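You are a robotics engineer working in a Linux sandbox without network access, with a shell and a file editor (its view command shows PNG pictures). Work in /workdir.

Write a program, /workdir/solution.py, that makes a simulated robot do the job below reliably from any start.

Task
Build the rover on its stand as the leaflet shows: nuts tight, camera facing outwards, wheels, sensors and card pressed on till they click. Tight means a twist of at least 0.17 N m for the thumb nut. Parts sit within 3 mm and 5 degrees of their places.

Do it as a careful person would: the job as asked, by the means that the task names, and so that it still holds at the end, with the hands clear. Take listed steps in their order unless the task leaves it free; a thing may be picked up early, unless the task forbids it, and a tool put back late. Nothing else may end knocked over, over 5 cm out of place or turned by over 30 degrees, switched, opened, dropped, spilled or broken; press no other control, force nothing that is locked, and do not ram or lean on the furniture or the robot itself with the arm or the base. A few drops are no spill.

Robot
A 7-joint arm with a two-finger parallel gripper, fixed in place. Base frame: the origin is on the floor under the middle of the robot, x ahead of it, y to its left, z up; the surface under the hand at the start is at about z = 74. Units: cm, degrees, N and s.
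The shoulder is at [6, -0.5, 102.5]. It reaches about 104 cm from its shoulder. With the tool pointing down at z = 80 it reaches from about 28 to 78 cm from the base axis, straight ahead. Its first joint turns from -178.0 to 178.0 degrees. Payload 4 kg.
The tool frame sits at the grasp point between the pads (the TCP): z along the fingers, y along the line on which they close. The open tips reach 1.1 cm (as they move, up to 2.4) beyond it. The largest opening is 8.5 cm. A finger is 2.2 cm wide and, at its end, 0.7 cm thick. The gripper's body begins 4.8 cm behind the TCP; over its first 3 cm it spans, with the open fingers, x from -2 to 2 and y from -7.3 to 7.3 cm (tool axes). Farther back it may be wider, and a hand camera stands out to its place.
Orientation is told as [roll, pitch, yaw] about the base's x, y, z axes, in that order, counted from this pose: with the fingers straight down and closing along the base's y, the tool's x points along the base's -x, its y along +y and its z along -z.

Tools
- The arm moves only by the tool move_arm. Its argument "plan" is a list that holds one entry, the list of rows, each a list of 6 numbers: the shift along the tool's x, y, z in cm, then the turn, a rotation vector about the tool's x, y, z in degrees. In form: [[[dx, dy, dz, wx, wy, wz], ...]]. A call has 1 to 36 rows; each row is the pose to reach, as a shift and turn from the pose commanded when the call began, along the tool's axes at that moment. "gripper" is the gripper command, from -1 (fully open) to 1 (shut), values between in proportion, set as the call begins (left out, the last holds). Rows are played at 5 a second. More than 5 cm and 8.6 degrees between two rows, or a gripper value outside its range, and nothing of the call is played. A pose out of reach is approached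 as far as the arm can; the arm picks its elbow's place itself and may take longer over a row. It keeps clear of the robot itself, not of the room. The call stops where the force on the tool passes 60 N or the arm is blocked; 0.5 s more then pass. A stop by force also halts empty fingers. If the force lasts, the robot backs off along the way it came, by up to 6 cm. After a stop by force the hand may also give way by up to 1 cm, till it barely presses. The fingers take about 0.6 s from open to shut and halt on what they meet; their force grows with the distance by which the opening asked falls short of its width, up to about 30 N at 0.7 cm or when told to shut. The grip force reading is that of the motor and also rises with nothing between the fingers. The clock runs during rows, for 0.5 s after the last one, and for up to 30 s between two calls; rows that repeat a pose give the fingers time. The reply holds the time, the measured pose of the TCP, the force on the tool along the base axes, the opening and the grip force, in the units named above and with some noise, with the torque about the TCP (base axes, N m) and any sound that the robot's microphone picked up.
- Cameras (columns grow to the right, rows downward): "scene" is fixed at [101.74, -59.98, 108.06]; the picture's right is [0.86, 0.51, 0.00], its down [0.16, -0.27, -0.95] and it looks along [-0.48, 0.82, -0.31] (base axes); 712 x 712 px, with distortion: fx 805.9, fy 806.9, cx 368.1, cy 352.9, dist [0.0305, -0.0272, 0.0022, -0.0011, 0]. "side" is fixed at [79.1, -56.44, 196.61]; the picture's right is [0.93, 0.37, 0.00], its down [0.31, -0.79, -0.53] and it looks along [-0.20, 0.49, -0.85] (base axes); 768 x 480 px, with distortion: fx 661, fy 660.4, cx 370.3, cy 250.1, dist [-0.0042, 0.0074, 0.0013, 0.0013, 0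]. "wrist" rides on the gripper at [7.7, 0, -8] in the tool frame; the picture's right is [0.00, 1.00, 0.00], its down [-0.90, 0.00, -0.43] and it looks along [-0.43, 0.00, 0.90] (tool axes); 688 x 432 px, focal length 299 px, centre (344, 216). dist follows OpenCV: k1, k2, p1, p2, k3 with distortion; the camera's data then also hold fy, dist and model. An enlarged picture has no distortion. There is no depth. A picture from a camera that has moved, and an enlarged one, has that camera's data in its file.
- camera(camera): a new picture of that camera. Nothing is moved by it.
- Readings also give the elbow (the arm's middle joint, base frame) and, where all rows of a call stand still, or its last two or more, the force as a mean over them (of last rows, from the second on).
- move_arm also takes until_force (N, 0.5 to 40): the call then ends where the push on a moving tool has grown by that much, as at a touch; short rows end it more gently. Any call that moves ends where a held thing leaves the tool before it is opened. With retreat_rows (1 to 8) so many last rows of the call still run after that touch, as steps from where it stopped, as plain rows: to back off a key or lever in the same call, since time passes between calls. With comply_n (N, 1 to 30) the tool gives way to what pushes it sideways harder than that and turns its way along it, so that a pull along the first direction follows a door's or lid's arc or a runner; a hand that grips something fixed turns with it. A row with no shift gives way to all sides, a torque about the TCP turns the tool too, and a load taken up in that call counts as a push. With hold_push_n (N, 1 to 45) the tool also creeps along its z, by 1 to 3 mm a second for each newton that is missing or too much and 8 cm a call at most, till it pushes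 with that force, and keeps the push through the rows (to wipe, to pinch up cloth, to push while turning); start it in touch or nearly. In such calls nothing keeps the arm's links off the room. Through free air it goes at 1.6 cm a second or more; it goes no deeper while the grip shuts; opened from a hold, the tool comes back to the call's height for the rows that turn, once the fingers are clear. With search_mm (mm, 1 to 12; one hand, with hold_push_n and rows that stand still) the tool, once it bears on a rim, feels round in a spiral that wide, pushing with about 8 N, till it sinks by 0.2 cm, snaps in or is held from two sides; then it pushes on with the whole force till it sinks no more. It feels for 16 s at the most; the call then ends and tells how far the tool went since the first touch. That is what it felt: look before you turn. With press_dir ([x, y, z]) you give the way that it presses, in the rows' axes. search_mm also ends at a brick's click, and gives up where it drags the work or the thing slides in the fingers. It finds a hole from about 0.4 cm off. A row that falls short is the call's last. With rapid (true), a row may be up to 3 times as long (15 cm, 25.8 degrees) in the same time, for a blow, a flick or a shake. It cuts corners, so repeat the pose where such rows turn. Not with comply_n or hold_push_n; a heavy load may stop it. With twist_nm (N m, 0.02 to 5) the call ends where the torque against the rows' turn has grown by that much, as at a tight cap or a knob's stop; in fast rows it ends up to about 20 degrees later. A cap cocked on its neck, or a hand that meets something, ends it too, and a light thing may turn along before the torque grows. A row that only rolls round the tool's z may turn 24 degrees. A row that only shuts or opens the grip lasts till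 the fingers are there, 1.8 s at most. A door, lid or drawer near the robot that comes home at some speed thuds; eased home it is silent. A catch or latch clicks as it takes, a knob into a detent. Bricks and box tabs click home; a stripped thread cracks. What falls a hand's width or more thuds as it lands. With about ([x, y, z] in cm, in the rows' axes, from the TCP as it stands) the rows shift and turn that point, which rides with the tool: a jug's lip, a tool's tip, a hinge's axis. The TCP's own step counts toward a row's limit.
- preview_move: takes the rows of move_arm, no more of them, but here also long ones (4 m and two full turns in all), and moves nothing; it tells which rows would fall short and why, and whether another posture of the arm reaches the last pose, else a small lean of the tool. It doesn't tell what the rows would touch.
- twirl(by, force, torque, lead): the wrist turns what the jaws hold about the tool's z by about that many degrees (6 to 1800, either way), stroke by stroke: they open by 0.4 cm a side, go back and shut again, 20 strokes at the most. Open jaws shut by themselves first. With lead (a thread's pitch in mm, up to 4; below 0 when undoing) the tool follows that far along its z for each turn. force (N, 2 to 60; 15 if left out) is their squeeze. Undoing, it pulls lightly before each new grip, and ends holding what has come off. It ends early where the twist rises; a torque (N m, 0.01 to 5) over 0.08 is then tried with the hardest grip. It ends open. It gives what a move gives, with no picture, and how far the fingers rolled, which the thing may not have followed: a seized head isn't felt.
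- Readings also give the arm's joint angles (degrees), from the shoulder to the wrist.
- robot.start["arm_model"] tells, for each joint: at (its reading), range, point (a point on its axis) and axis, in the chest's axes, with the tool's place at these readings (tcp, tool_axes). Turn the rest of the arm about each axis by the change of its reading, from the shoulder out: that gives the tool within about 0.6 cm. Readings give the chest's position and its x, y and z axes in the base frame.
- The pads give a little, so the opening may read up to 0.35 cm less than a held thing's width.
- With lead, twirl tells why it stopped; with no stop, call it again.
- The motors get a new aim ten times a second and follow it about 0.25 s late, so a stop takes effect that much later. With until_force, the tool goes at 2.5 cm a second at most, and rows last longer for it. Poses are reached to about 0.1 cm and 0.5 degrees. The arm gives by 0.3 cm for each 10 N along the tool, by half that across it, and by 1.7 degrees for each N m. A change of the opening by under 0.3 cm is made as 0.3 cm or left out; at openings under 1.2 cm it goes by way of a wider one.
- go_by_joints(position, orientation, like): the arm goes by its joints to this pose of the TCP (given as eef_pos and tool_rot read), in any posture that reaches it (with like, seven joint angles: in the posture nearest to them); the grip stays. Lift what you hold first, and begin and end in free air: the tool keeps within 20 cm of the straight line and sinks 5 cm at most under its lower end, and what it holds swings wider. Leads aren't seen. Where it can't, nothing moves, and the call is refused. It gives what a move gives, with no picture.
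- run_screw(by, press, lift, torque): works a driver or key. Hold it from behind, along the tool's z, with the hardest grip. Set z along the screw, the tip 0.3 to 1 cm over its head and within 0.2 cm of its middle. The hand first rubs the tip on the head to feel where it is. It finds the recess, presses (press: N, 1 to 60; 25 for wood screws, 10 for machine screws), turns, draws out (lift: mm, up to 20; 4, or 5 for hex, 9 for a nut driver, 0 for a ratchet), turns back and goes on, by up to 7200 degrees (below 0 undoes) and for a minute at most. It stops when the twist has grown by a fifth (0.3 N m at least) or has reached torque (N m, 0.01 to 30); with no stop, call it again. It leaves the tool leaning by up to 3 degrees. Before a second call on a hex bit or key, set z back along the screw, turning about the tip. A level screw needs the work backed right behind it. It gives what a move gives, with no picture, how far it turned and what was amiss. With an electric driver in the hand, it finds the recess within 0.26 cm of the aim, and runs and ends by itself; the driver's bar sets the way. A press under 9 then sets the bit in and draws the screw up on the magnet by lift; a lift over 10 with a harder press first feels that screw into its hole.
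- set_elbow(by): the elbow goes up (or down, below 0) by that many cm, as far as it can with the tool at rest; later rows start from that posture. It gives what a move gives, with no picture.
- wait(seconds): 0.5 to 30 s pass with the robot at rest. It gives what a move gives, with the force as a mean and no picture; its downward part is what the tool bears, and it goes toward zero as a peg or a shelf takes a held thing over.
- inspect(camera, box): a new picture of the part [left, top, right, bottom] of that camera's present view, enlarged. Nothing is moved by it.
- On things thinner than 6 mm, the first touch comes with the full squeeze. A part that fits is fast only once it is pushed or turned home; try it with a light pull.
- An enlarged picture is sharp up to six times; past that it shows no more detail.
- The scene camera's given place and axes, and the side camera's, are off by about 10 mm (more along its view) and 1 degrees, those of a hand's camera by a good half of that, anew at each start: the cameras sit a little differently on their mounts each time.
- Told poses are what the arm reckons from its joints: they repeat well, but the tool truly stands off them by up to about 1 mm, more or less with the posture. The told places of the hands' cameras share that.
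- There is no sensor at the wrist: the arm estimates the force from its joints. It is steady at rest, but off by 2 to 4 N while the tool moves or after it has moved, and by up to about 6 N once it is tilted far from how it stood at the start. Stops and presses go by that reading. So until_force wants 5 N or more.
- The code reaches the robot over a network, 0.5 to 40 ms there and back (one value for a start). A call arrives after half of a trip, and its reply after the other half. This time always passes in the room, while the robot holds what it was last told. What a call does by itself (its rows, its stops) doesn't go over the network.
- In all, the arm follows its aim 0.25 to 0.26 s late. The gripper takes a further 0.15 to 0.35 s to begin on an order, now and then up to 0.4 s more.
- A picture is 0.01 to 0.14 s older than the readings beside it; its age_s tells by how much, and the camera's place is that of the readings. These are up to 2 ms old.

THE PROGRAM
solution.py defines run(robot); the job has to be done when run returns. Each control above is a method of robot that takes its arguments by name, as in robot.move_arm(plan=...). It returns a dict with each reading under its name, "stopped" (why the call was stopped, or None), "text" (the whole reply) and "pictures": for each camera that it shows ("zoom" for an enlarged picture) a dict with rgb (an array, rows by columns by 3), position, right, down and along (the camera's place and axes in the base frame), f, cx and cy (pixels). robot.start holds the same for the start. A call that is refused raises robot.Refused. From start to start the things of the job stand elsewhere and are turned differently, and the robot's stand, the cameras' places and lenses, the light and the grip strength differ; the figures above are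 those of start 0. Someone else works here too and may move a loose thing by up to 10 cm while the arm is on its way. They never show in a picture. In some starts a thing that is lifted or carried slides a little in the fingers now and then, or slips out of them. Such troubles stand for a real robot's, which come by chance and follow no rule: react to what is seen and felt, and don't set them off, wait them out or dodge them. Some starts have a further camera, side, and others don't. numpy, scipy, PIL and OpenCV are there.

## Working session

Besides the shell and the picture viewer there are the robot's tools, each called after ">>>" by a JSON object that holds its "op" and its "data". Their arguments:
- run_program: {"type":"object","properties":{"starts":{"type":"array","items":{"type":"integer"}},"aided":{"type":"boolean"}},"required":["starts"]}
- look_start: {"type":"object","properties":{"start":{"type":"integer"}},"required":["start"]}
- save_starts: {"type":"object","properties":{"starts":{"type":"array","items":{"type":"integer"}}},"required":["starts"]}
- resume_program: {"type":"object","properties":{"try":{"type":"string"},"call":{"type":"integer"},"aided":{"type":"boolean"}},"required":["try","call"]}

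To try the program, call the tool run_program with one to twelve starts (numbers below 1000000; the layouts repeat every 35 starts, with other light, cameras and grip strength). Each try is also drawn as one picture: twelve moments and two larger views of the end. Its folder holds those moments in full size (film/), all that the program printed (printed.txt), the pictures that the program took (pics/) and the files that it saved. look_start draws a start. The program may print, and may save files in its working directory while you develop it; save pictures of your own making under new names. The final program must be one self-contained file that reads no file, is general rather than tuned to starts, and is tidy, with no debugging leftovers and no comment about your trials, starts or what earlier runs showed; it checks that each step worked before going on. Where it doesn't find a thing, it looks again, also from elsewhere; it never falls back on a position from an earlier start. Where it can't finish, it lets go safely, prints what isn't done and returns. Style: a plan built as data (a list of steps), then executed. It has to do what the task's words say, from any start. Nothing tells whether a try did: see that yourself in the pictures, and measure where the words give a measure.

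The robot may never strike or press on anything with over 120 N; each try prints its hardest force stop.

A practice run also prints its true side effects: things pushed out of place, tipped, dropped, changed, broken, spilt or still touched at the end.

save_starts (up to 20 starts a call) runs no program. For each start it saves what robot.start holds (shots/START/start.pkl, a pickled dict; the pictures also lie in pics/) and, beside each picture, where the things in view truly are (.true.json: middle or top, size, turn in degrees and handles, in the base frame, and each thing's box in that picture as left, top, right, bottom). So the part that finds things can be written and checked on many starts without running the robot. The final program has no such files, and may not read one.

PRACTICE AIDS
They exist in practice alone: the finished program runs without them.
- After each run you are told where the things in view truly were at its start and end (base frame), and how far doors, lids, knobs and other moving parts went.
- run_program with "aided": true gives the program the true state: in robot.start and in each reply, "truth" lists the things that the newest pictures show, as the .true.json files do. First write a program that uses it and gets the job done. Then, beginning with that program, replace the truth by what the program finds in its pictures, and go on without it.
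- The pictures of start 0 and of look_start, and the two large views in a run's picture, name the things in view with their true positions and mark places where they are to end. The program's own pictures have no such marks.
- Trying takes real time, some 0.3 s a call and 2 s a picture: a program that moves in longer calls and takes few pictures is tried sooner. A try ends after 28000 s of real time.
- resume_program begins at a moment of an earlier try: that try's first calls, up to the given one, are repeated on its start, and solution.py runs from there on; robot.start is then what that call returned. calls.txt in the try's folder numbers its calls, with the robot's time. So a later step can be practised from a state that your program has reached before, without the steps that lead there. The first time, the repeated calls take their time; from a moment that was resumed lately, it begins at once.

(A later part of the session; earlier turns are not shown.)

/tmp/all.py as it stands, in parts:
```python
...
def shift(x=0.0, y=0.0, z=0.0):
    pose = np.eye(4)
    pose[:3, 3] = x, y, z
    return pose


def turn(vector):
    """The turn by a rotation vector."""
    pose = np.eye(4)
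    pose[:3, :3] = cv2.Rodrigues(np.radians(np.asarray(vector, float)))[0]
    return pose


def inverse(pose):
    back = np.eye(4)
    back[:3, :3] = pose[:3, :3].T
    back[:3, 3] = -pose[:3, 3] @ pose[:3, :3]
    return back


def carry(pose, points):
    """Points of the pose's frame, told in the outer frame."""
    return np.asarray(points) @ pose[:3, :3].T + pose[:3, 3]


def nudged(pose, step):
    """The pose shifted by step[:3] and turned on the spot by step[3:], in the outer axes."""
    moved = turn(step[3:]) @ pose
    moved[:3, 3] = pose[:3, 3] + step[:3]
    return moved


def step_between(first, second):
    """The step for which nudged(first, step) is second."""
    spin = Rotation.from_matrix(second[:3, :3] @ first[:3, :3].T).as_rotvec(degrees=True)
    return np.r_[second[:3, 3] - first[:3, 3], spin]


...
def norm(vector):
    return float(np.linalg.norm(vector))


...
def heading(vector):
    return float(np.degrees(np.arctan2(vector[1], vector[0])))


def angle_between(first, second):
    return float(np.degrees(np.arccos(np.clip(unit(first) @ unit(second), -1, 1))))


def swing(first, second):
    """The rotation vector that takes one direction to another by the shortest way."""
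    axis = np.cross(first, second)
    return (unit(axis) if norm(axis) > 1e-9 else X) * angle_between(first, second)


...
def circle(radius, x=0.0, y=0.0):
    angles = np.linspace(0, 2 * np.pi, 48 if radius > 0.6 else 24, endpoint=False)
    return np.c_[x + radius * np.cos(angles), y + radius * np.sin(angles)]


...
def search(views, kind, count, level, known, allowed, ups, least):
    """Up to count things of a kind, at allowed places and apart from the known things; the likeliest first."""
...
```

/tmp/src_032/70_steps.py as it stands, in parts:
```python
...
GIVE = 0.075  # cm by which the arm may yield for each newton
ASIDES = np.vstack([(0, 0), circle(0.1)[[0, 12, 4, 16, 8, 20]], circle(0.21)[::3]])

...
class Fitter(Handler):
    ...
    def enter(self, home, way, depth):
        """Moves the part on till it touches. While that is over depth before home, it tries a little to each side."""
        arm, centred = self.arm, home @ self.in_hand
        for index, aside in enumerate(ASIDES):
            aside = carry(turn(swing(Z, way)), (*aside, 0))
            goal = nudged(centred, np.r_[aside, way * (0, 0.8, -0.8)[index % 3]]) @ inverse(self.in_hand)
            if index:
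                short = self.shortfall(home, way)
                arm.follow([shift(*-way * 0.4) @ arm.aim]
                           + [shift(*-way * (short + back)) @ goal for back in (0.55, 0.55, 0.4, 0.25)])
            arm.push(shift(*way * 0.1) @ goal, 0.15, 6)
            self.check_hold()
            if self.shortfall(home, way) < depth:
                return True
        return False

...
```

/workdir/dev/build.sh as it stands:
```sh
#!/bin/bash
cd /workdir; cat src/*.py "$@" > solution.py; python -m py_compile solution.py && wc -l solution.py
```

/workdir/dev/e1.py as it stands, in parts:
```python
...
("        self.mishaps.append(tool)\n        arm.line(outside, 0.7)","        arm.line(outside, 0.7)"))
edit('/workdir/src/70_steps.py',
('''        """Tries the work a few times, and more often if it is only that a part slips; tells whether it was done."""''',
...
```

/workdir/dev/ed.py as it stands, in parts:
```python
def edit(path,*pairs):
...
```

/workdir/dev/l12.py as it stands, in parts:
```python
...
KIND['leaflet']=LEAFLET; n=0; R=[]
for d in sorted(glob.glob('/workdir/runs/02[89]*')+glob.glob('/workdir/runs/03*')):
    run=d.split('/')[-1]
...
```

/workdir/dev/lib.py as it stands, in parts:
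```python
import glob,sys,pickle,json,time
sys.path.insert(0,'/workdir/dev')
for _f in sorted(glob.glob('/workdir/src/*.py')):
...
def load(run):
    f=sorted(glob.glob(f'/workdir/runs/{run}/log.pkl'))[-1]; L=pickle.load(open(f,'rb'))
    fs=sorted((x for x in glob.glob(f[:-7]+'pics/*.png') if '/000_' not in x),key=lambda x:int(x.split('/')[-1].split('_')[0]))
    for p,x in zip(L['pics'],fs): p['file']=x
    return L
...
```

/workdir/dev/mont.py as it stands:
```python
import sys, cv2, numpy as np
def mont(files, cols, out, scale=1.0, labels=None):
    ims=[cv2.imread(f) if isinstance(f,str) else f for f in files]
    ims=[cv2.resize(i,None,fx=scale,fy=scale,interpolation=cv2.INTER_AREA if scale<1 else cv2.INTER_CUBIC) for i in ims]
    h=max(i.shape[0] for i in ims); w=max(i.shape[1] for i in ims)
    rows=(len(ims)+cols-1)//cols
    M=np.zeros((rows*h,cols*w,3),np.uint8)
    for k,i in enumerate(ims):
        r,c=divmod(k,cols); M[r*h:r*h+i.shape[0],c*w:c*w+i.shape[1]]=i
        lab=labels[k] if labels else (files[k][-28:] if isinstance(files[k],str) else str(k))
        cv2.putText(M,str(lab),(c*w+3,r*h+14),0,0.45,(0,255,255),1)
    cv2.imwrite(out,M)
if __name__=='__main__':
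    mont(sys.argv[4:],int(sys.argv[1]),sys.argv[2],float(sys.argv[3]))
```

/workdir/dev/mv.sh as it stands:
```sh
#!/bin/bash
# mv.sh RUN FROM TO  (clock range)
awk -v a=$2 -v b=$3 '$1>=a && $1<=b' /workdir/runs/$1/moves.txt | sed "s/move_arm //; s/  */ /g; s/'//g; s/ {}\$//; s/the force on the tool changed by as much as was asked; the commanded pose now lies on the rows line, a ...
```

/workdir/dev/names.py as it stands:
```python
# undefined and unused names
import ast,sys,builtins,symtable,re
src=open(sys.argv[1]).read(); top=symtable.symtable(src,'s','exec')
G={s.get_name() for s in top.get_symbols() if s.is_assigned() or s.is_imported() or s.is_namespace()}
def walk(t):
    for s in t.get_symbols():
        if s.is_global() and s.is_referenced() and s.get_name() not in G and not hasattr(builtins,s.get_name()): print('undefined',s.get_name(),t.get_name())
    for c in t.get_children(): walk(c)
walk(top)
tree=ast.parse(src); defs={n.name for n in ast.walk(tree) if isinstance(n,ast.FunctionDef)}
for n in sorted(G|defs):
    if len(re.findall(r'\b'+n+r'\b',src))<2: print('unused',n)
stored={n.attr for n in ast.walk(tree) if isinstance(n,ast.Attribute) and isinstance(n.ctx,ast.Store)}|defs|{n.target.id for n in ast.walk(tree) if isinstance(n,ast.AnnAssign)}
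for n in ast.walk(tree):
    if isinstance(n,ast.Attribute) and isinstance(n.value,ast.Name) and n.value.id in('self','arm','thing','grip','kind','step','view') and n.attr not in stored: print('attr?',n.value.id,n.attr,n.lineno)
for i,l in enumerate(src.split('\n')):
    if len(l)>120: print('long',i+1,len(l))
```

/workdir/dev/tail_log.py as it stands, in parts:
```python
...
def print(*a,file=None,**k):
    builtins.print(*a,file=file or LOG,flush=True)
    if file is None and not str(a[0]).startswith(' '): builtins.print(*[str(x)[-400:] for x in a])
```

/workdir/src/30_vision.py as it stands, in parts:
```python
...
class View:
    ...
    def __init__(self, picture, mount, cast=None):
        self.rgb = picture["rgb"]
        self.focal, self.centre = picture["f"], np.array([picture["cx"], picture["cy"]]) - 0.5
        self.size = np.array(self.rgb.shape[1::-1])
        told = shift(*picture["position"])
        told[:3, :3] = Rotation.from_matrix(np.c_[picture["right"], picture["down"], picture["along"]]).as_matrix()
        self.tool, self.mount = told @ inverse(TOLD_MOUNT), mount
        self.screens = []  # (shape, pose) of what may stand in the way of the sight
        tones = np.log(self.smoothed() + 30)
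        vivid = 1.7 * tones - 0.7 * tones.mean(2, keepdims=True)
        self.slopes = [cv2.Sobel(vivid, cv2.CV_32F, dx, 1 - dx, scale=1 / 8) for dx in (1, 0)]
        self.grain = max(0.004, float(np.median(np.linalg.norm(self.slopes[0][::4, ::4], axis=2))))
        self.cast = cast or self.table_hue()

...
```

View /tmp/a.png

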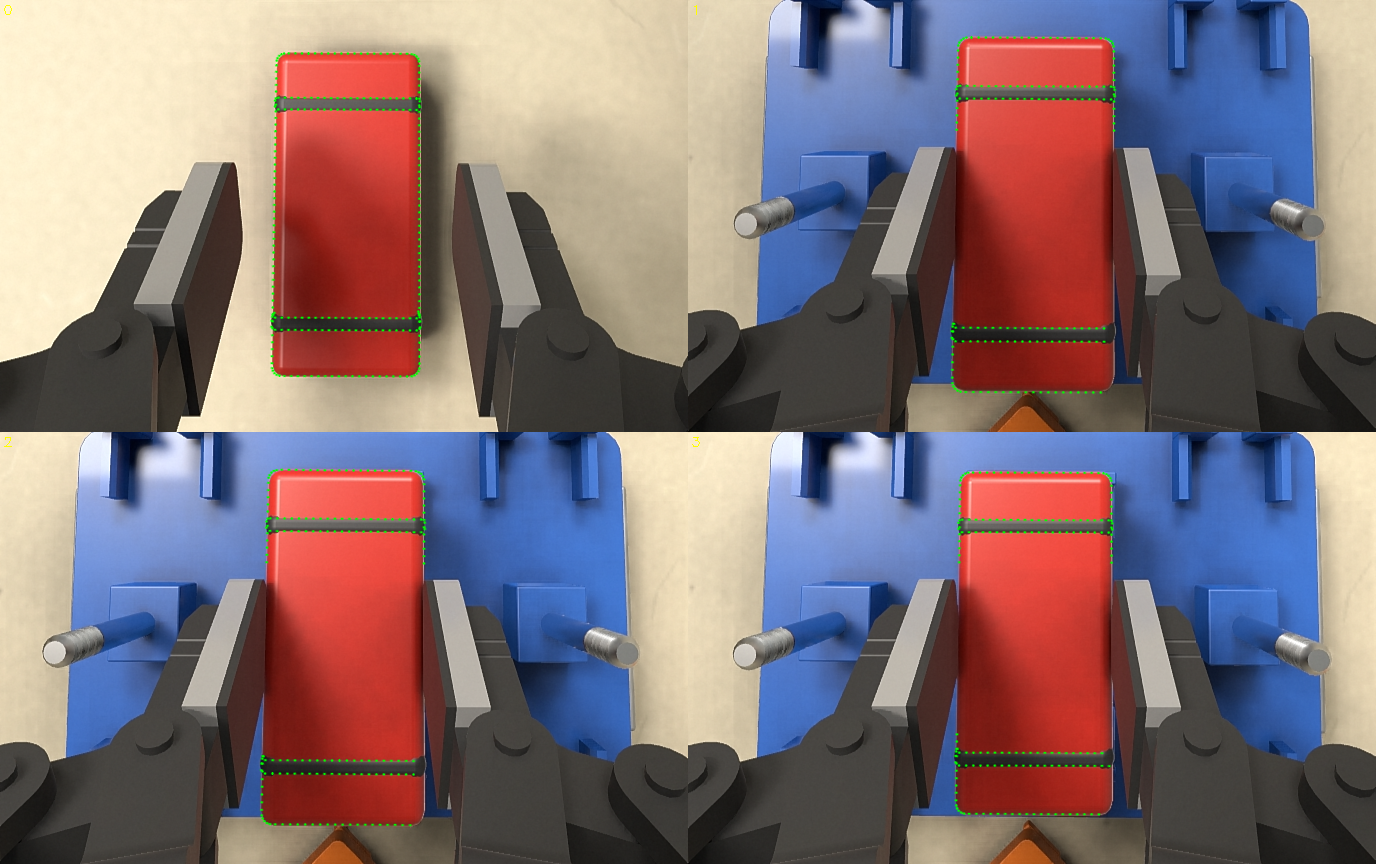

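```bash
cd /workdir && cat dev/tail_a.py | head -50; cat dev/state.py; sed -n 1,18p dev/tail_log.py; for r in runs/0{28,29,30}*; do python - $r <<'E'
import sys,re
r=sys.argv[1]; P=open(r+'/printed.txt').read()
m=re.search(r'[^\n]*battery in its bay[^\n]*',P)
M=open(r+'/moves.txt').read().split('\n')
# second group of enter calls
g=[];prev=-99
for i,l in enumerate(M):
    if ' push ' in l or ' enter ' in l:
        if i-prev>4: g.append([])
        g[-1].append(l); prev=i
print(r[-3:],[ (len(x),x[0].split()[0]) for x in g if len(x)>9],end='; ')
E
done; sed -n 100,102p runs/030_start148/moves.txt
```

```text
import resource
_persist=Fitter.persist
def _persist2(self,title,work,*a):
    i=next((i for i,s in enumerate(ALL_STEPS) if a and s is a[0]),None)
    print(' ==',i,title,self.arm.reply['clock'])
    r=_persist(self,title,work,*a)
    if work.__name__=='survey':
        print(' ',step_between(TOLD_MOUNT,self.arm.mount),round(self.level,3),' '.join(f'{t.kind.name[:3]}{getattr(t,"score",0):.2f}' for t in self.things))
    if r and self.table: save_state(self,{'survey':-1,'make_room':0,'withdraw':99}[work.__name__] if i is None else i+1)
    dump(self)
    return r
Fitter.persist=_persist2
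_recover=Fitter.recover
def _recover2(self):
    if self.table: save_state(self,f't{int(self.arm.reply["clock"])}'); print('   recover',self.arm.reply['clock']); dump(self)
    _recover(self)
Fitter.recover=_recover2
ALL_STEPS=PLAN
def run(robot):
    global BENCH
    t=time.time()
    b=BENCH=load_state(robot,STATE) if 'STATE' in globals() else Fitter(Arm(robot))
    try:
        ok=FROM>=-1 or b.persist('survey',b.survey)
        if ok and FROM<0: b.persist('room',b.make_room)
        if ok and b.missing() and not b.held and FROM>=0: b.recover()
        done=ok and all(b.persist(step.title,b.do,step) for step in PLAN[max(0,FROM):TO])
        if ok: b.persist('withdraw',b.withdraw)
        print('ALL DONE' if done else 'FAILED','real',round(time.time()-t),'cpu',round(time.process_time()),'MB',resource.getrusage(0).ru_maxrss//1024)
    except Exception: print(traceback.format_exc())
    dump(b)
# usage: state.py RUN NAME  -> writes /tmp/state_tail.py and tells the call number
import sys,pickle,base64,glob
d=sorted(glob.glob(f'/workdir/runs/{sys.argv[1]}'))[-1]; S=pickle.load(open(d+'/states.pkl','rb')); k=sys.argv[2]; S=S[int(k) if k.lstrip('-').isdigit() else k]
open('/tmp/state_tail.py','w').write('import base64\nSTATE=pickle.loads(base64.b64decode(%r))\n'%base64.b64encode(pickle.dumps(S)))
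print(S['clock']); print(''.join(l[:90].rstrip()+'\n' for l in open(d+'/calls.txt') if f"{S['clock']:.1f}" in l[:30]))

# ======== development only
import pickle, time, traceback
PICS=[]
def _overlay(view,items,col=(0,255,0)):
    im=view.rgb[...,::-1].copy()
    for shape,pose in items:
        e=view.edges_of(shape,pose,1500)
        if not len(e): continue
        for p in view.outline(e,pose)[0]: cv2.circle(im,(int(p[0]*16),int(p[1]*16)),8,col,-1,cv2.LINE_AA,4)
    return im
_look=Arm.look
def _look2(self,*a,**k):
    v=_look(self,*a,**k); v.index=len(PICS)
    PICS.append(dict(f=v.focal,centre=v.centre,tool=v.tool,mount=v.mount,cast=v.cast,opening=self.opening,clock=self.reply['clock']))
    return v
Arm.look=_look2
np.set_printoptions(precision=3,suppress=True,linewidth=200,legacy='1.25')
123 []; 124 []; 125 []; 126 []; 127 [(10, '505.0'), (29, '1086.5')]; 128 [(29, '221.2'), (10, '513.3'), (10, '558.5')]; 130 [(10, '425.1')]; 131 []; 132 []; 133 [(59, '199.7'), (15, '1139.5')]; 135 [(29, '260.8')]; 136 [(21, '530.8')]; 137 [(10, '1072.7')]; 138 []; 139 [(29, '365.9'), (30, '648.9')]; 140 [(28, '1181.6')]; 141 []; 142 []; 143 []; 144 [(10, '495.9')]; 145 []; 146 [(29, '160.4'), (27, '397.4'), (11, '540.1')]; 147 []; 167 [(29, '263.6')]; 148 [(29, '190.2'), (30, '265.3')]; 149 []; 150 [(27, '454.8')]; 151 [(59, '220.9'), (15, '1221.7')]; 152 [(17, '535.2')]; 153 [(30, '232.0')]; 154 [(58, '155.5'), (10, '521.9')]; 155 []; 156 []; 157 []; 159 [(29, '255.8'), (14, '531.3'), (10, '584.2')]; 164 [(30, '225.7'), (14, '573.0')]; 226.7 push move_arm {'plan': 7, 'until_force': 6} err [-0.02 -0.01  0.75 -0.07 -0.08  0.05] F [0.7, -0.5, -1.5] w 8.0 30.8 j [33, 39, -13, 104, 14, 38, -9] {'stopped': "stopped in row 5: the force on the tool changed by as much as was asked; the commanded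 pose now lies on the row's line, as far along as the tool got"}
228.3 enter move_arm {'plan': 5} err [ 0.   -0.04  0.   -0.15 -0.15 -0.15] F [0.4, -0.5, -1.8] w 8.0 31.2 j [33, 39, -13, 105, 14, 38, -9] {}
229.6 push move_arm {'plan': 7, 'until_force': 6} err [ 0.01 -0.01  0.75 -0.07 -0.08 -0.15] F [1.0, -0.5, -1.5] w 8.0 31.0 j [33, 39, -13, 105, 14, 38, -9] {'stopped': "stopped in row 4: the force on the tool changed by as much as was asked; the commanded pose now lies on the row's line, as far along as the tool got"}
```

```bash
cd /workdir && cat > /tmp/r9.py <<'E'
import sys,re,glob,numpy as np
for r in sorted(glob.glob('runs/02[89]*')+glob.glob('runs/030*')):
    P=[(float(l.split()[-1]),l.split()[2]) for l in open(r+'/printed.txt') if l.startswith(' ==')]
    M=open(r+'/moves.txt').read().split('\n')
    g=[];prev=-99
    for i,l in enumerate(M):
        if ' push ' in l:
            if i-prev>6: g.append([])
            g[-1].append(l); prev=i
    for x in g:
        if len(x)>7:
            t=float(x[0].split()[0]); name=[n for c,n in P if c<=t][-1]
            e=[np.linalg.norm(np.array(re.search(r'err \[([^\]]*)',l)[1].split(),float)[:3]) for l in x]
            F=np.median([eval(re.search(r'F (\[[^\]]*\])',l)[1]) for l in x],0)
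            print(r[-3:],t,name,re.search(r' w (\S+)',x[0])[1],len(x),' '.join(f'{v:.2f}'[:4] for v in e[:4]+e[-3:]),F)
E
python /tmp/r9.py
```

```text
Traceback (most recent call last):
  File "/tmp/r9.py", line 12, in <module>
    t=float(x[0].split()[0]); name=[n for c,n in P if c<=t][-1]
                                   ~~~~~~~~~~~~~~~~~~~~~~~~^^^^
IndexError: list index out of range
```

```bash
cd /workdir && sed -i "s/name=\[n for c,n in P if c<=t\]\[-1\]/name=(['?']+[n for c,n in P if c<=t])[-1]/; s/if l.startswith(' ==')/if l.strip().startswith('==')/" /tmp/r9.py && python /tmp/r9.py; sed -n '/^def chassis_shape/,/^def battery/p' src/20_models.py; sed -n '/^def hand_shape/,/^$/p' src/20_models.py
```

```text
127 1086.5 ? 4.4 17 0.84 0.82 1.11 1.30 1.33 0.37 0.81 [-0.5  0.6  0.1]
128 221.2 ? 7.2 16 0.86 1.26 1.23 1.25 0.88 1.23 0.08 [0.7  0.85 0.35]
133 199.7 ? 7.21 31 0.86 0.92 1.10 1.25 1.32 1.30 0.14 [1. 0. 0.]
133 1139.5 ? 3.6 9 1.12 1.14 1.13 1.13 0.31 1.15 1.48 [ 1.5  0.5 -0.2]
135 260.8 ? 7.21 17 0.83 0.39 0.87 0.41 0.39 0.79 0.32 [ 0.4  1.  -0.1]
136 530.8 ? 1.77 11 1.07 1.57 1.58 1.56 1.58 1.59 0.15 [-0.2  0.   0.2]
139 365.9 ? 2.2 16 1.47 1.45 1.39 1.41 0.01 0.46 0.01 [-0.35 -1.25  0.7 ]
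139 648.9 ? 2.88 16 0.04 0.53 0.50 0.77 0.55 0.88 0.51 [-1.6   0.    1.75]
140 1181.6 ? 5.57 15 0.98 1.13 0.91 1.14 0.93 0.89 1.03 [ 0.6  1.5 -0.8]
146 160.4 ? 7.2 16 1.28 1.33 0.92 0.92 1.31 1.32 0.12 [0.5  0.15 0.9 ]
146 397.4 ? 2.88 14 1.26 2.48 2.49 2.46 0.55 0.59 0.38 [ 0.15 -2.    1.45]
167 263.6 ? 7.2 16 0.93 1.30 1.28 1.30 1.61 1.27 0.17 [-0.3   0.65  0.95]
148 190.2 ? 8.0 15 0.52 0.50 0.75 0.52 0.75 0.75 0.20 [-0.2 -0.2 -1.3]
148 265.3 ? 7.2 16 0.90 1.31 0.90 1.30 1.30 1.30 0.10 [ 0.75 -0.3   1.4 ]
150 454.8 ? 1.68 14 1.18 1.65 1.64 1.66 1.67 1.63 0.12 [0.1  0.   0.45]
151 220.9 ? 7.2 31 0.90 1.26 1.24 1.26 1.40 1.39 0.13 [ 1.9 -2.6  1.6]
151 1221.7 ? 4.39 9 0.99 1.16 1.01 1.10 0.21 1.10 1.59 [ 2.6 -3.8  0.5]
152 535.2 ? 1.65 9 2.41 1.38 1.58 1.58 1.58 1.57 0.08 [-0.6 -1.4  0.6]
153 232.0 ? 7.2 16 0.86 1.32 1.35 1.33 1.32 0.94 0.14 [-0.15 -0.05  0.  ]
154 155.5 ? 7.22 31 0.91 1.27 1.29 1.29 0.90 1.29 0.09 [-0.8  0.4  0.2]
159 255.8 ? 7.2 16 1.18 1.26 0.89 1.28 1.29 1.23 0.12 [-0.15  0.05  0.7 ]
159 531.3 ? 1.81 8 2.45 2.70 2.77 2.62 2.71 0.02 0.05 [-0.2 -1.   0.9]
164 225.7 ? 7.2 16 0.97 1.30 1.38 1.37 1.39 1.41 0.20 [-0.15 -0.1   1.15]
164 573.0 ? 1.73 8 2.51 2.58 2.71 2.85 2.78 0.05 0.05 [-0.25 -0.1   2.5 ]
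def chassis_shape():
    shape = Shape(0.25).prism(oblong(7.8, 5.4, corner=0.8), 0, 0.4, BLUE, weights=SHADED_FOOT)
    for end in BOTH:
        x = end * POST_X
        shape.mark(circle(0.39, end * 2.7), 0.4, weight=2)
        shape.prism(oblong(0.89, 0.94, x), 0.4, 1.98, BLUE)
        shape.prism(circle(0.3, x), 1.98, POST_TOP - 0.1, STEEL).mark(circle(0.2, x), POST_TOP, weight=3)
        shape.prism(between(-1.98, 1.98, end * 3.68, end * 3.99), 0.4, 1.58, BLUE)
        for side in BOTH:
            shape.prism(between(end * 1.72, end * 1.99, side * 2.23, side * 3.68), 0.4, 1.17, BLUE)
            for wall in BOTH:
                shape.prism(between(x + wall * 1.16, x + wall * 1.49, side * 3.31, side * 5.08), 0.4, 1.35, BLUE)
                shape.prism(between(x + wall * 0.5, x + wall * 1.49, side * 5.08, side * 5.39), 0.4, 1.68, BLUE)
    return shape


def deck_shape():
    shape = Shape(0.22).prism(oblong(8.6, 4.6, 1.4, corner=0.8), 0, 0.4, PALE, weights=SHADED_FOOT)
    for end in BOTH:
        shape.mark(circle(0.35, end * POST_X), 0.4, weight=2)
    for x, outer, inner in ((0, 1.48, 0.92), (CAMERA_X, 1.08, 0.62)):
        shape.prism(circle(outer, x), 0.4, 1.6, DARK).mark(circle(inner, x), 1.6)
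    return shape.prism(oblong(2.58, 0.45, 0, SLOT_Y), 0.4, 1.3, PALE).mark(oblong(2.26, 0.2, 0, SLOT_Y), 1.3)


def battery_shape():
def hand_shape(opening, whole=True):
    """The hand in the tool's frame; if not whole, only what stands in its own camera's sight."""
    shape, inner, tip = Shape(4), opening / 2, tip_reach(opening)
    links = np.array([(inner, tip - 3.8), (inner + 1.4, tip - 3.8), (inner + 3.1, tip - 4.7),
                      (6.1 + 0.3 * inner, -6), (6.1 + 0.17 * inner, -9.5), (-0.1, -9.5)])
    for side in (np.eye(4), turn(Z * 180)):
        shape.prism(between(-PAD, PAD, inner, inner + 0.75), tip - 3.8, tip, DARK, side)
        shape.prism(between(-1.4, 1.4, inner + 0.3, inner + 3.1), tip - 4.9, tip - 0.55, DARK, side,
                    top=between(-0.8, 0.8, inner + 0.3, inner + 1.33))
        shape.prism(links, -2, 2, DARK, side @ ALONG_X)
    shape.prism(oblong(3.8, 4), -9, -6.5, DARK, top=oblong(2, 4))
    return with_wrist(shape) if whole else shape
```

```bash
cd /workdir && cat > /tmp/r10.py <<'E'
import sys; sys.path.insert(0,'/workdir/dev')
from lib import *
np.set_printoptions(precision=2)
for d in sorted(glob.glob('/workdir/runs/02[89]*')+glob.glob('/workdir/runs/030*')):
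    run=d.split('/')[-1]; L=load(run); F=L['fits']; out=[]
    for i,f in enumerate(F):
        if f['who']=='line_up' and F[i-1]['kind']=='battery':
            st=[p for n,p in f['things'] if n=='stand'][0]
            c=inverse(st)@f['after']; ih=F[i-1]['after']; T=L['pics'][f['pics'][-1]]['tool']
            rel=inverse(st)@T@ih@shift(z=1.1)
            out.append(f"ch {np.r_[c[:2,3],(heading(c[:3,0])+90)%180-90]} ih {step_between(F[i-1]['before'],ih)[[0,1,2,4,5]]}")
            lean=round(angle_between(T[:3,2],-Z))
    print(run[-3:],lean,' | '.join(out).replace('  ',' '))
E
python /tmp/r10.py; bash dev/mv.sh 030_start148 259 272 | cut -c1-130;  bash dev/mv.sh 030_start148 300 316 | cut -c1-130
```

```text
123 0 ch [ 0.04 -0.02 0.05] ih [ 0.01 -0.01 0.  -0.  0.48]
124 0 ch [-0.01 0.03 -0.12] ih [0.02 0.  0.  0.01 0.1 ]
125 0 ch [0.  0.  0.01] ih [-0.03 0.01 -0.  -0.  -0. ]
126 0 ch [-0.  0.  0.06] ih [ 0.  -0.03 0.  0.01 0.09]
127 0 ch [ 0.03 -0.01 0.2 ] ih [-0.07 -0.  0.1 -1.57 0.12]
128 1 ch [0.01 0.01 0.12] ih [-0.02 0.03 -0.  -0.  -0.12] | ch [0.01 0.  0.02] ih [-0.  -0.  -0.  -0.  0.03]
130 0 ch [ 0.02 -0.03 0.23] ih [-0.04 -0.  -0.  -0.01 -0.11]
131 0 ch [ 0.05 -0.  0.14] ih [ 0.  0.05 0.  0.01 -0.06]
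132 0 ch [ 0.  0.03 -0.27] ih [-0.03 -0.  -0.  -0.  -0.09]
133 1 ch [ 0.  0.01 -0.32] ih [-0.03 -0.02 -0.  -0.02 -0.38] | ch [ 0.02 -0.  -0.09] ih [-0.  0.  -0.  -0.02 -0.02] | ch [ 0.03 -0.  -0.06] ih [ 0.  -0.  -0.  -0.02 0. ]
135 6 ch [-0.01 -0.01 -0.05] ih [0.01 0.  0.  0.04 0.03] | ch [0.  0.06 0.01] ih [-0.01 -0.  -0.  0.03 -0.05]
136 15 ch [0.04 0.03 0.26] ih [ 0.  0.01 -0.  -0.01 -0.05]
137 0 ch [ 0.03 0.02 -0.01] ih [-0.06 0.02 -0.  -0.02 -0.03]
138 0 ch [ 0.02 -0.  0.56] ih [-0.07 0.02 -0.  0.01 0.3 ]
139 0 ch [0.01 0.09 0.02] ih [-0.06 -0.04 -0.04 -1.74 0.46]
140 0 ch [ 0.01 0.05 -0.08] ih [-0.01 0.  -0.  -0.01 -0. ]
141 0 ch [ 0.1 -0.02 -0.12] ih [ 0.01 0.01 -0.03 -1.96 0.01]
142 15 ch [0.01 0.01 0.2 ] ih [-0.07 -0.  -0.  -0.01 -0.16]
143 0 ch [ 0.01 0.01 -0.22] ih [-0.02 -0.03 0.  0.  0.1 ]
144 30 ch [0.03 0.05 0.21] ih [-0.04 0.05 0.12 0.97 -0.17]
145 0 ch [ 0.06 -0.01 -0.12] ih [ 0.05 0.02 -0.  -0.  -0.1 ]
146 0 ch [ 0.01 -0.03 -0.08] ih [-0.05 0.01 -0.  -0.02 -0.12] | ch [ 0.02 -0.01 -0.01] ih [ 0.  0.  -0.  -0.01 0.04]
147 30 ch [ 0.02 -0.04 0.06] ih [-0.01 0.04 -0.  -0.02 0.09]
167 1 ch [ 0.  -0.01 -0.28] ih [ 0.02 -0.01 0.  0.  0.06] | ch [ 0.01 -0.01 -0.26] ih [-0.  -0.  -0.  -0.  -0.01]
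148 1 ch [-0.02 0.01 0.47] ih [-0.02 0.03 -0.  0.  -0.02] | ch [-0.01 0.03 0.22] ih [-0.  -0.  -0.  0.  0.03]
149 0 ch [-0.  0.01 -0.02] ih [-0.11 0.02 -0.  -0.  -0.22]
150 0 ch [-0.03 -0.04 -0.1 ] ih [-0.01 0.03 -0.  0.  -0.29]
151 1 ch [0.02 0.01 0.21] ih [-0.03 -0.01 -0.  -0.  -0.18] | ch [ 0.1 -0.03 0.18] ih [ 0.  -0.  -0.  -0.  -0.01] | ch [0.01 0.02 0.05] ih [ 0.  0.  -0.  -0.  -0.01]
152 0 ch [-0.03 -0.03 -0.03] ih [-0.02 0.01 0.  0.  -0.03]
153 0 ch [ 0.03 -0.01 -0.18] ih [ 0.  -0.05 -0.  -0.  -0.07] | ch [ 0.02 0.  -0.23] ih [-0.  -0.  -0.  -0.  0.01]
154 0 ch [ 0.03 0.  -0.13] ih [-0.02 0.  -0.  -0.01 -0.04] | ch [ 0.03 0.02 -0.11] ih [ 0.  0.  -0.  -0.01 -0. ] | ch [ 0.03 0.03 -0.12] ih [ 0.  0.  -0.  -0.01 0.01]
155 45 ch [ 0.04 0.02 -0.09] ih [ 0.03 0.05 -0.  -0.01 -0.36]
156 0 ch [ 0.04 -0.01 0.16] ih [ 0.04 0.03 0.  0.01 -0.27]
157 6 ch [ 0.04 -0.01 0.03] ih [-0.01 0.  -0.  0.03 0.01]
159 0 ch [ 0.05 0.01 -0.33] ih [-0.04 -0.02 -0.  -0.  -0.02] | ch [ 0.04 0.  -0.34] ih [ 0.  0.  -0.  -0.  -0.02]
164 0 ch [ 0.  0.01 -0.04] ih [0.  0.01 0.  0.01 0.18] | ch [-0.  0.02 0.12] ih [-0.  0.  0.  0.01 0.02]
259.4 go {plan: 1} err [-0. 0.05 0.01 -0.08 -0.17 0.02] F [0.6, -0.2, -0.7] w 7.2 30.7
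260.5 go {plan: 3} err [-0.05 -0.03 -0.02 -0.08 -0.17 0.02] F [0.8, 0.8, 1.2] w 7.2 30.3
262.1 line_up {plan: 4, until_force: 10} err [-0.09 -0.02 0.04 -0.07 -0.16 0.04] F [1.2, -0.6, 0.5] w 7.2 30.7
263.1 trim {plan: 2} err [ 0. -0.02 -0. -0.11 -0.26 0.06] F [1.1, -0.4, 0.5] w 7.2 30.7
265.3 push {plan: 11, until_force: 6} err [ 0.09 0. 0.9 0.36 -0.3 0.04] F [-0.2, -1.3, 1.6] w 7.2 30.8 {stopped: "stopped in row 8
266.8 enter {plan: 5} err [-0.06 0.08 0.16 -0.21 0.4 0.04] F [-0.6, -0.2, 3.0] w 7.2 31.1
268.0 push {plan: 8, until_force: 6} err [-0.01 0.01 1.31 -0.35 0.41 -0.06] F [0.3, -1.8, 2.4] w 7.2 31.1 {stopped: "stopped in ro
269.6 enter {plan: 5} err [-0.05 0.03 0.01 0. -0.09 -0.06] F [0.5, -0.2, 0.7] w 7.2 30.6
271.8 push {plan: 11, until_force: 6} err [-0.03 0.02 0.9 0.22 -0.3 -0.06] F [0.3, -0.5, 1.5] w 7.2 30.7 {stopped: "stopped in row
300.3 push {plan: 11, until_force: 6} err [-0.06 0.05 1.29 -0.2 -0.73 -0.27] F [0.6, -0.6, 0.0] w 7.2 31.2 {stopped: "stopped in r
301.8 enter {plan: 5} err [ 0. 0.01 -0.05 0.21 0.55 0.44] F [0.1, 0.0, -0.3] w 7.2 30.5
303.0 push {plan: 11, until_force: 6} err [ 0.01 -0.03 1.36 0.14 0.48 0.34] F [0.9, -0.2, 1.0] w 7.2 30.9 {stopped: "stopped in ro
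304.5 enter {plan: 5} err [-0.01 -0. -0.03 0.14 0.05 0.24] F [1.5, -0.3, -0.1] w 7.2 30.5
306.2 push {plan: 11, until_force: 6} err [ 0.02 0.05 1.3 -0.14 -0.23 0.14] F [1.6, 0.4, 1.4] w 7.2 30.5 {stopped: "stopped in row
307.7 enter {plan: 5} err [-0.01 -0.09 0. 0.07 0.12 -0.16] F [0.5, -0.5, 0.4] w 7.2 30.1
309.4 push {plan: 11, until_force: 6} err [-0.01 -0.04 1.3 -0.21 -0.17 -0.16] F [1.1, 0.4, 0.9] w 7.2 30.4 {stopped: "stopped in r
310.7 do {plan: 4} err [-0.04 0.01 0.01 0.41 0.57 0. ] F [0.7, -0.5, -1.3] w 7.2 30.7
311.7 go {plan: 2} err [-0.05 -0.04 -0.05 0.21 0.41 0.14] F [0.5, -1.0, -0.2] w 7.2 30.2
313.3 line_up {plan: 4, until_force: 10} err [ 0.02 -0.02 -0.01 0.29 0.34 -0.14] F [0.2, -0.1, -0.3] w 7.2 30.4
316.0 push {plan: 11, until_force: 6} err [-0.03 0.01 0.09 0.08 0.27 -0.24] F [0.3, -0.4, 2.7] w 7.2 31.0
```

```bash
cd /workdir && python - <<'E'
import sys; sys.path.insert(0,'dev')
from ed import edit
edit('src/70_steps.py',
("ASIDES = np.vstack([(0, 0), circle(0.1)[[0, 12, 4, 16, 8, 20]], circle(0.21)[::3]])",
 "ASIDES = np.vstack([(0, 0), circle(0.03)[::8], circle(0.1)[[0, 12, 4, 16, 8, 20]], circle(0.21)[::3]])"),
('''            aside = carry(turn(swing(Z, way)), (*aside, 0))
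            goal = nudged(centred, np.r_[aside, way * (0, 0.8, -0.8)[index % 3]]) @ inverse(self.in_hand)
''','''            aside, twist = carry(turn(swing(Z, way)), (*aside, 0)), (0, 8, -8)[index % 3] * min(norm(aside), 0.1)
            goal = nudged(centred, np.r_[aside, way * twist]) @ inverse(self.in_hand)
'''))
import json,glob,numpy as np
from mont import mont
fs=sorted(glob.glob('runs/032_start30864/pics/*.json'))
k=[i for i,f in enumerate(fs) if np.linalg.norm(np.array(json.load(open(f))['position'][:2])-(23.3,58.7))<9 and i>50][0]
sel=[f[:-4]+'png' for f in fs[k:k+14]]
mont(sel,7,'/tmp/a.png',.3,[f.split('/')[-1][:3] for f in sel])
E
grep -n "^def circle" -A4 src/*.py; grep -n "^norm\|^def norm" -A2 src/*.py
```

```text
src/10_geom.py:99:def circle(radius, x=0.0, y=0.0):
src/10_geom.py-100-    angles = np.linspace(0, 2 * np.pi, 48 if radius > 0.6 else 24, endpoint=False)
src/10_geom.py-101-    return np.c_[x + radius * np.cos(angles), y + radius * np.sin(angles)]
src/10_geom.py-102-
src/10_geom.py-103-
src/10_geom.py:71:def norm(vector):
src/10_geom.py-72-    return float(np.linalg.norm(vector))
src/10_geom.py-73-
```

View /tmp/a.png

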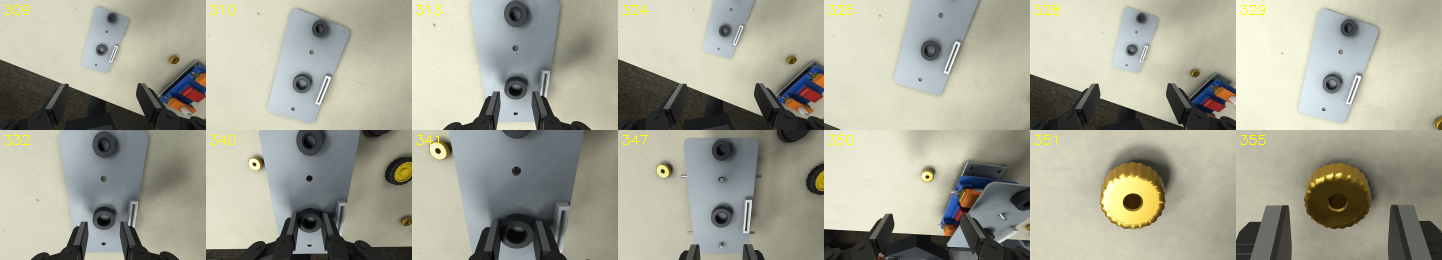

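```bash
cd /workdir && bash dev/build.sh && awk 'length>120' solution.py; cp solution.py /tmp/all.py; python dev/names.py /tmp/all.py; (OMP_NUM_THREADS=1 timeout 400 python dev/mock.py 029_start147 7 0.005 2>&1 | tail -2 | cut -c1-300); rm -rf /tmp/src_033 && cp -r src /tmp/src_033 && cp solution.py /tmp/solution_033.py
```

```text
1975 solution.py
unused run
wheel on its shaft: the arm did not arrive: left
put_ False 1.1; end 837.3000000000393 503 48.864051309
```

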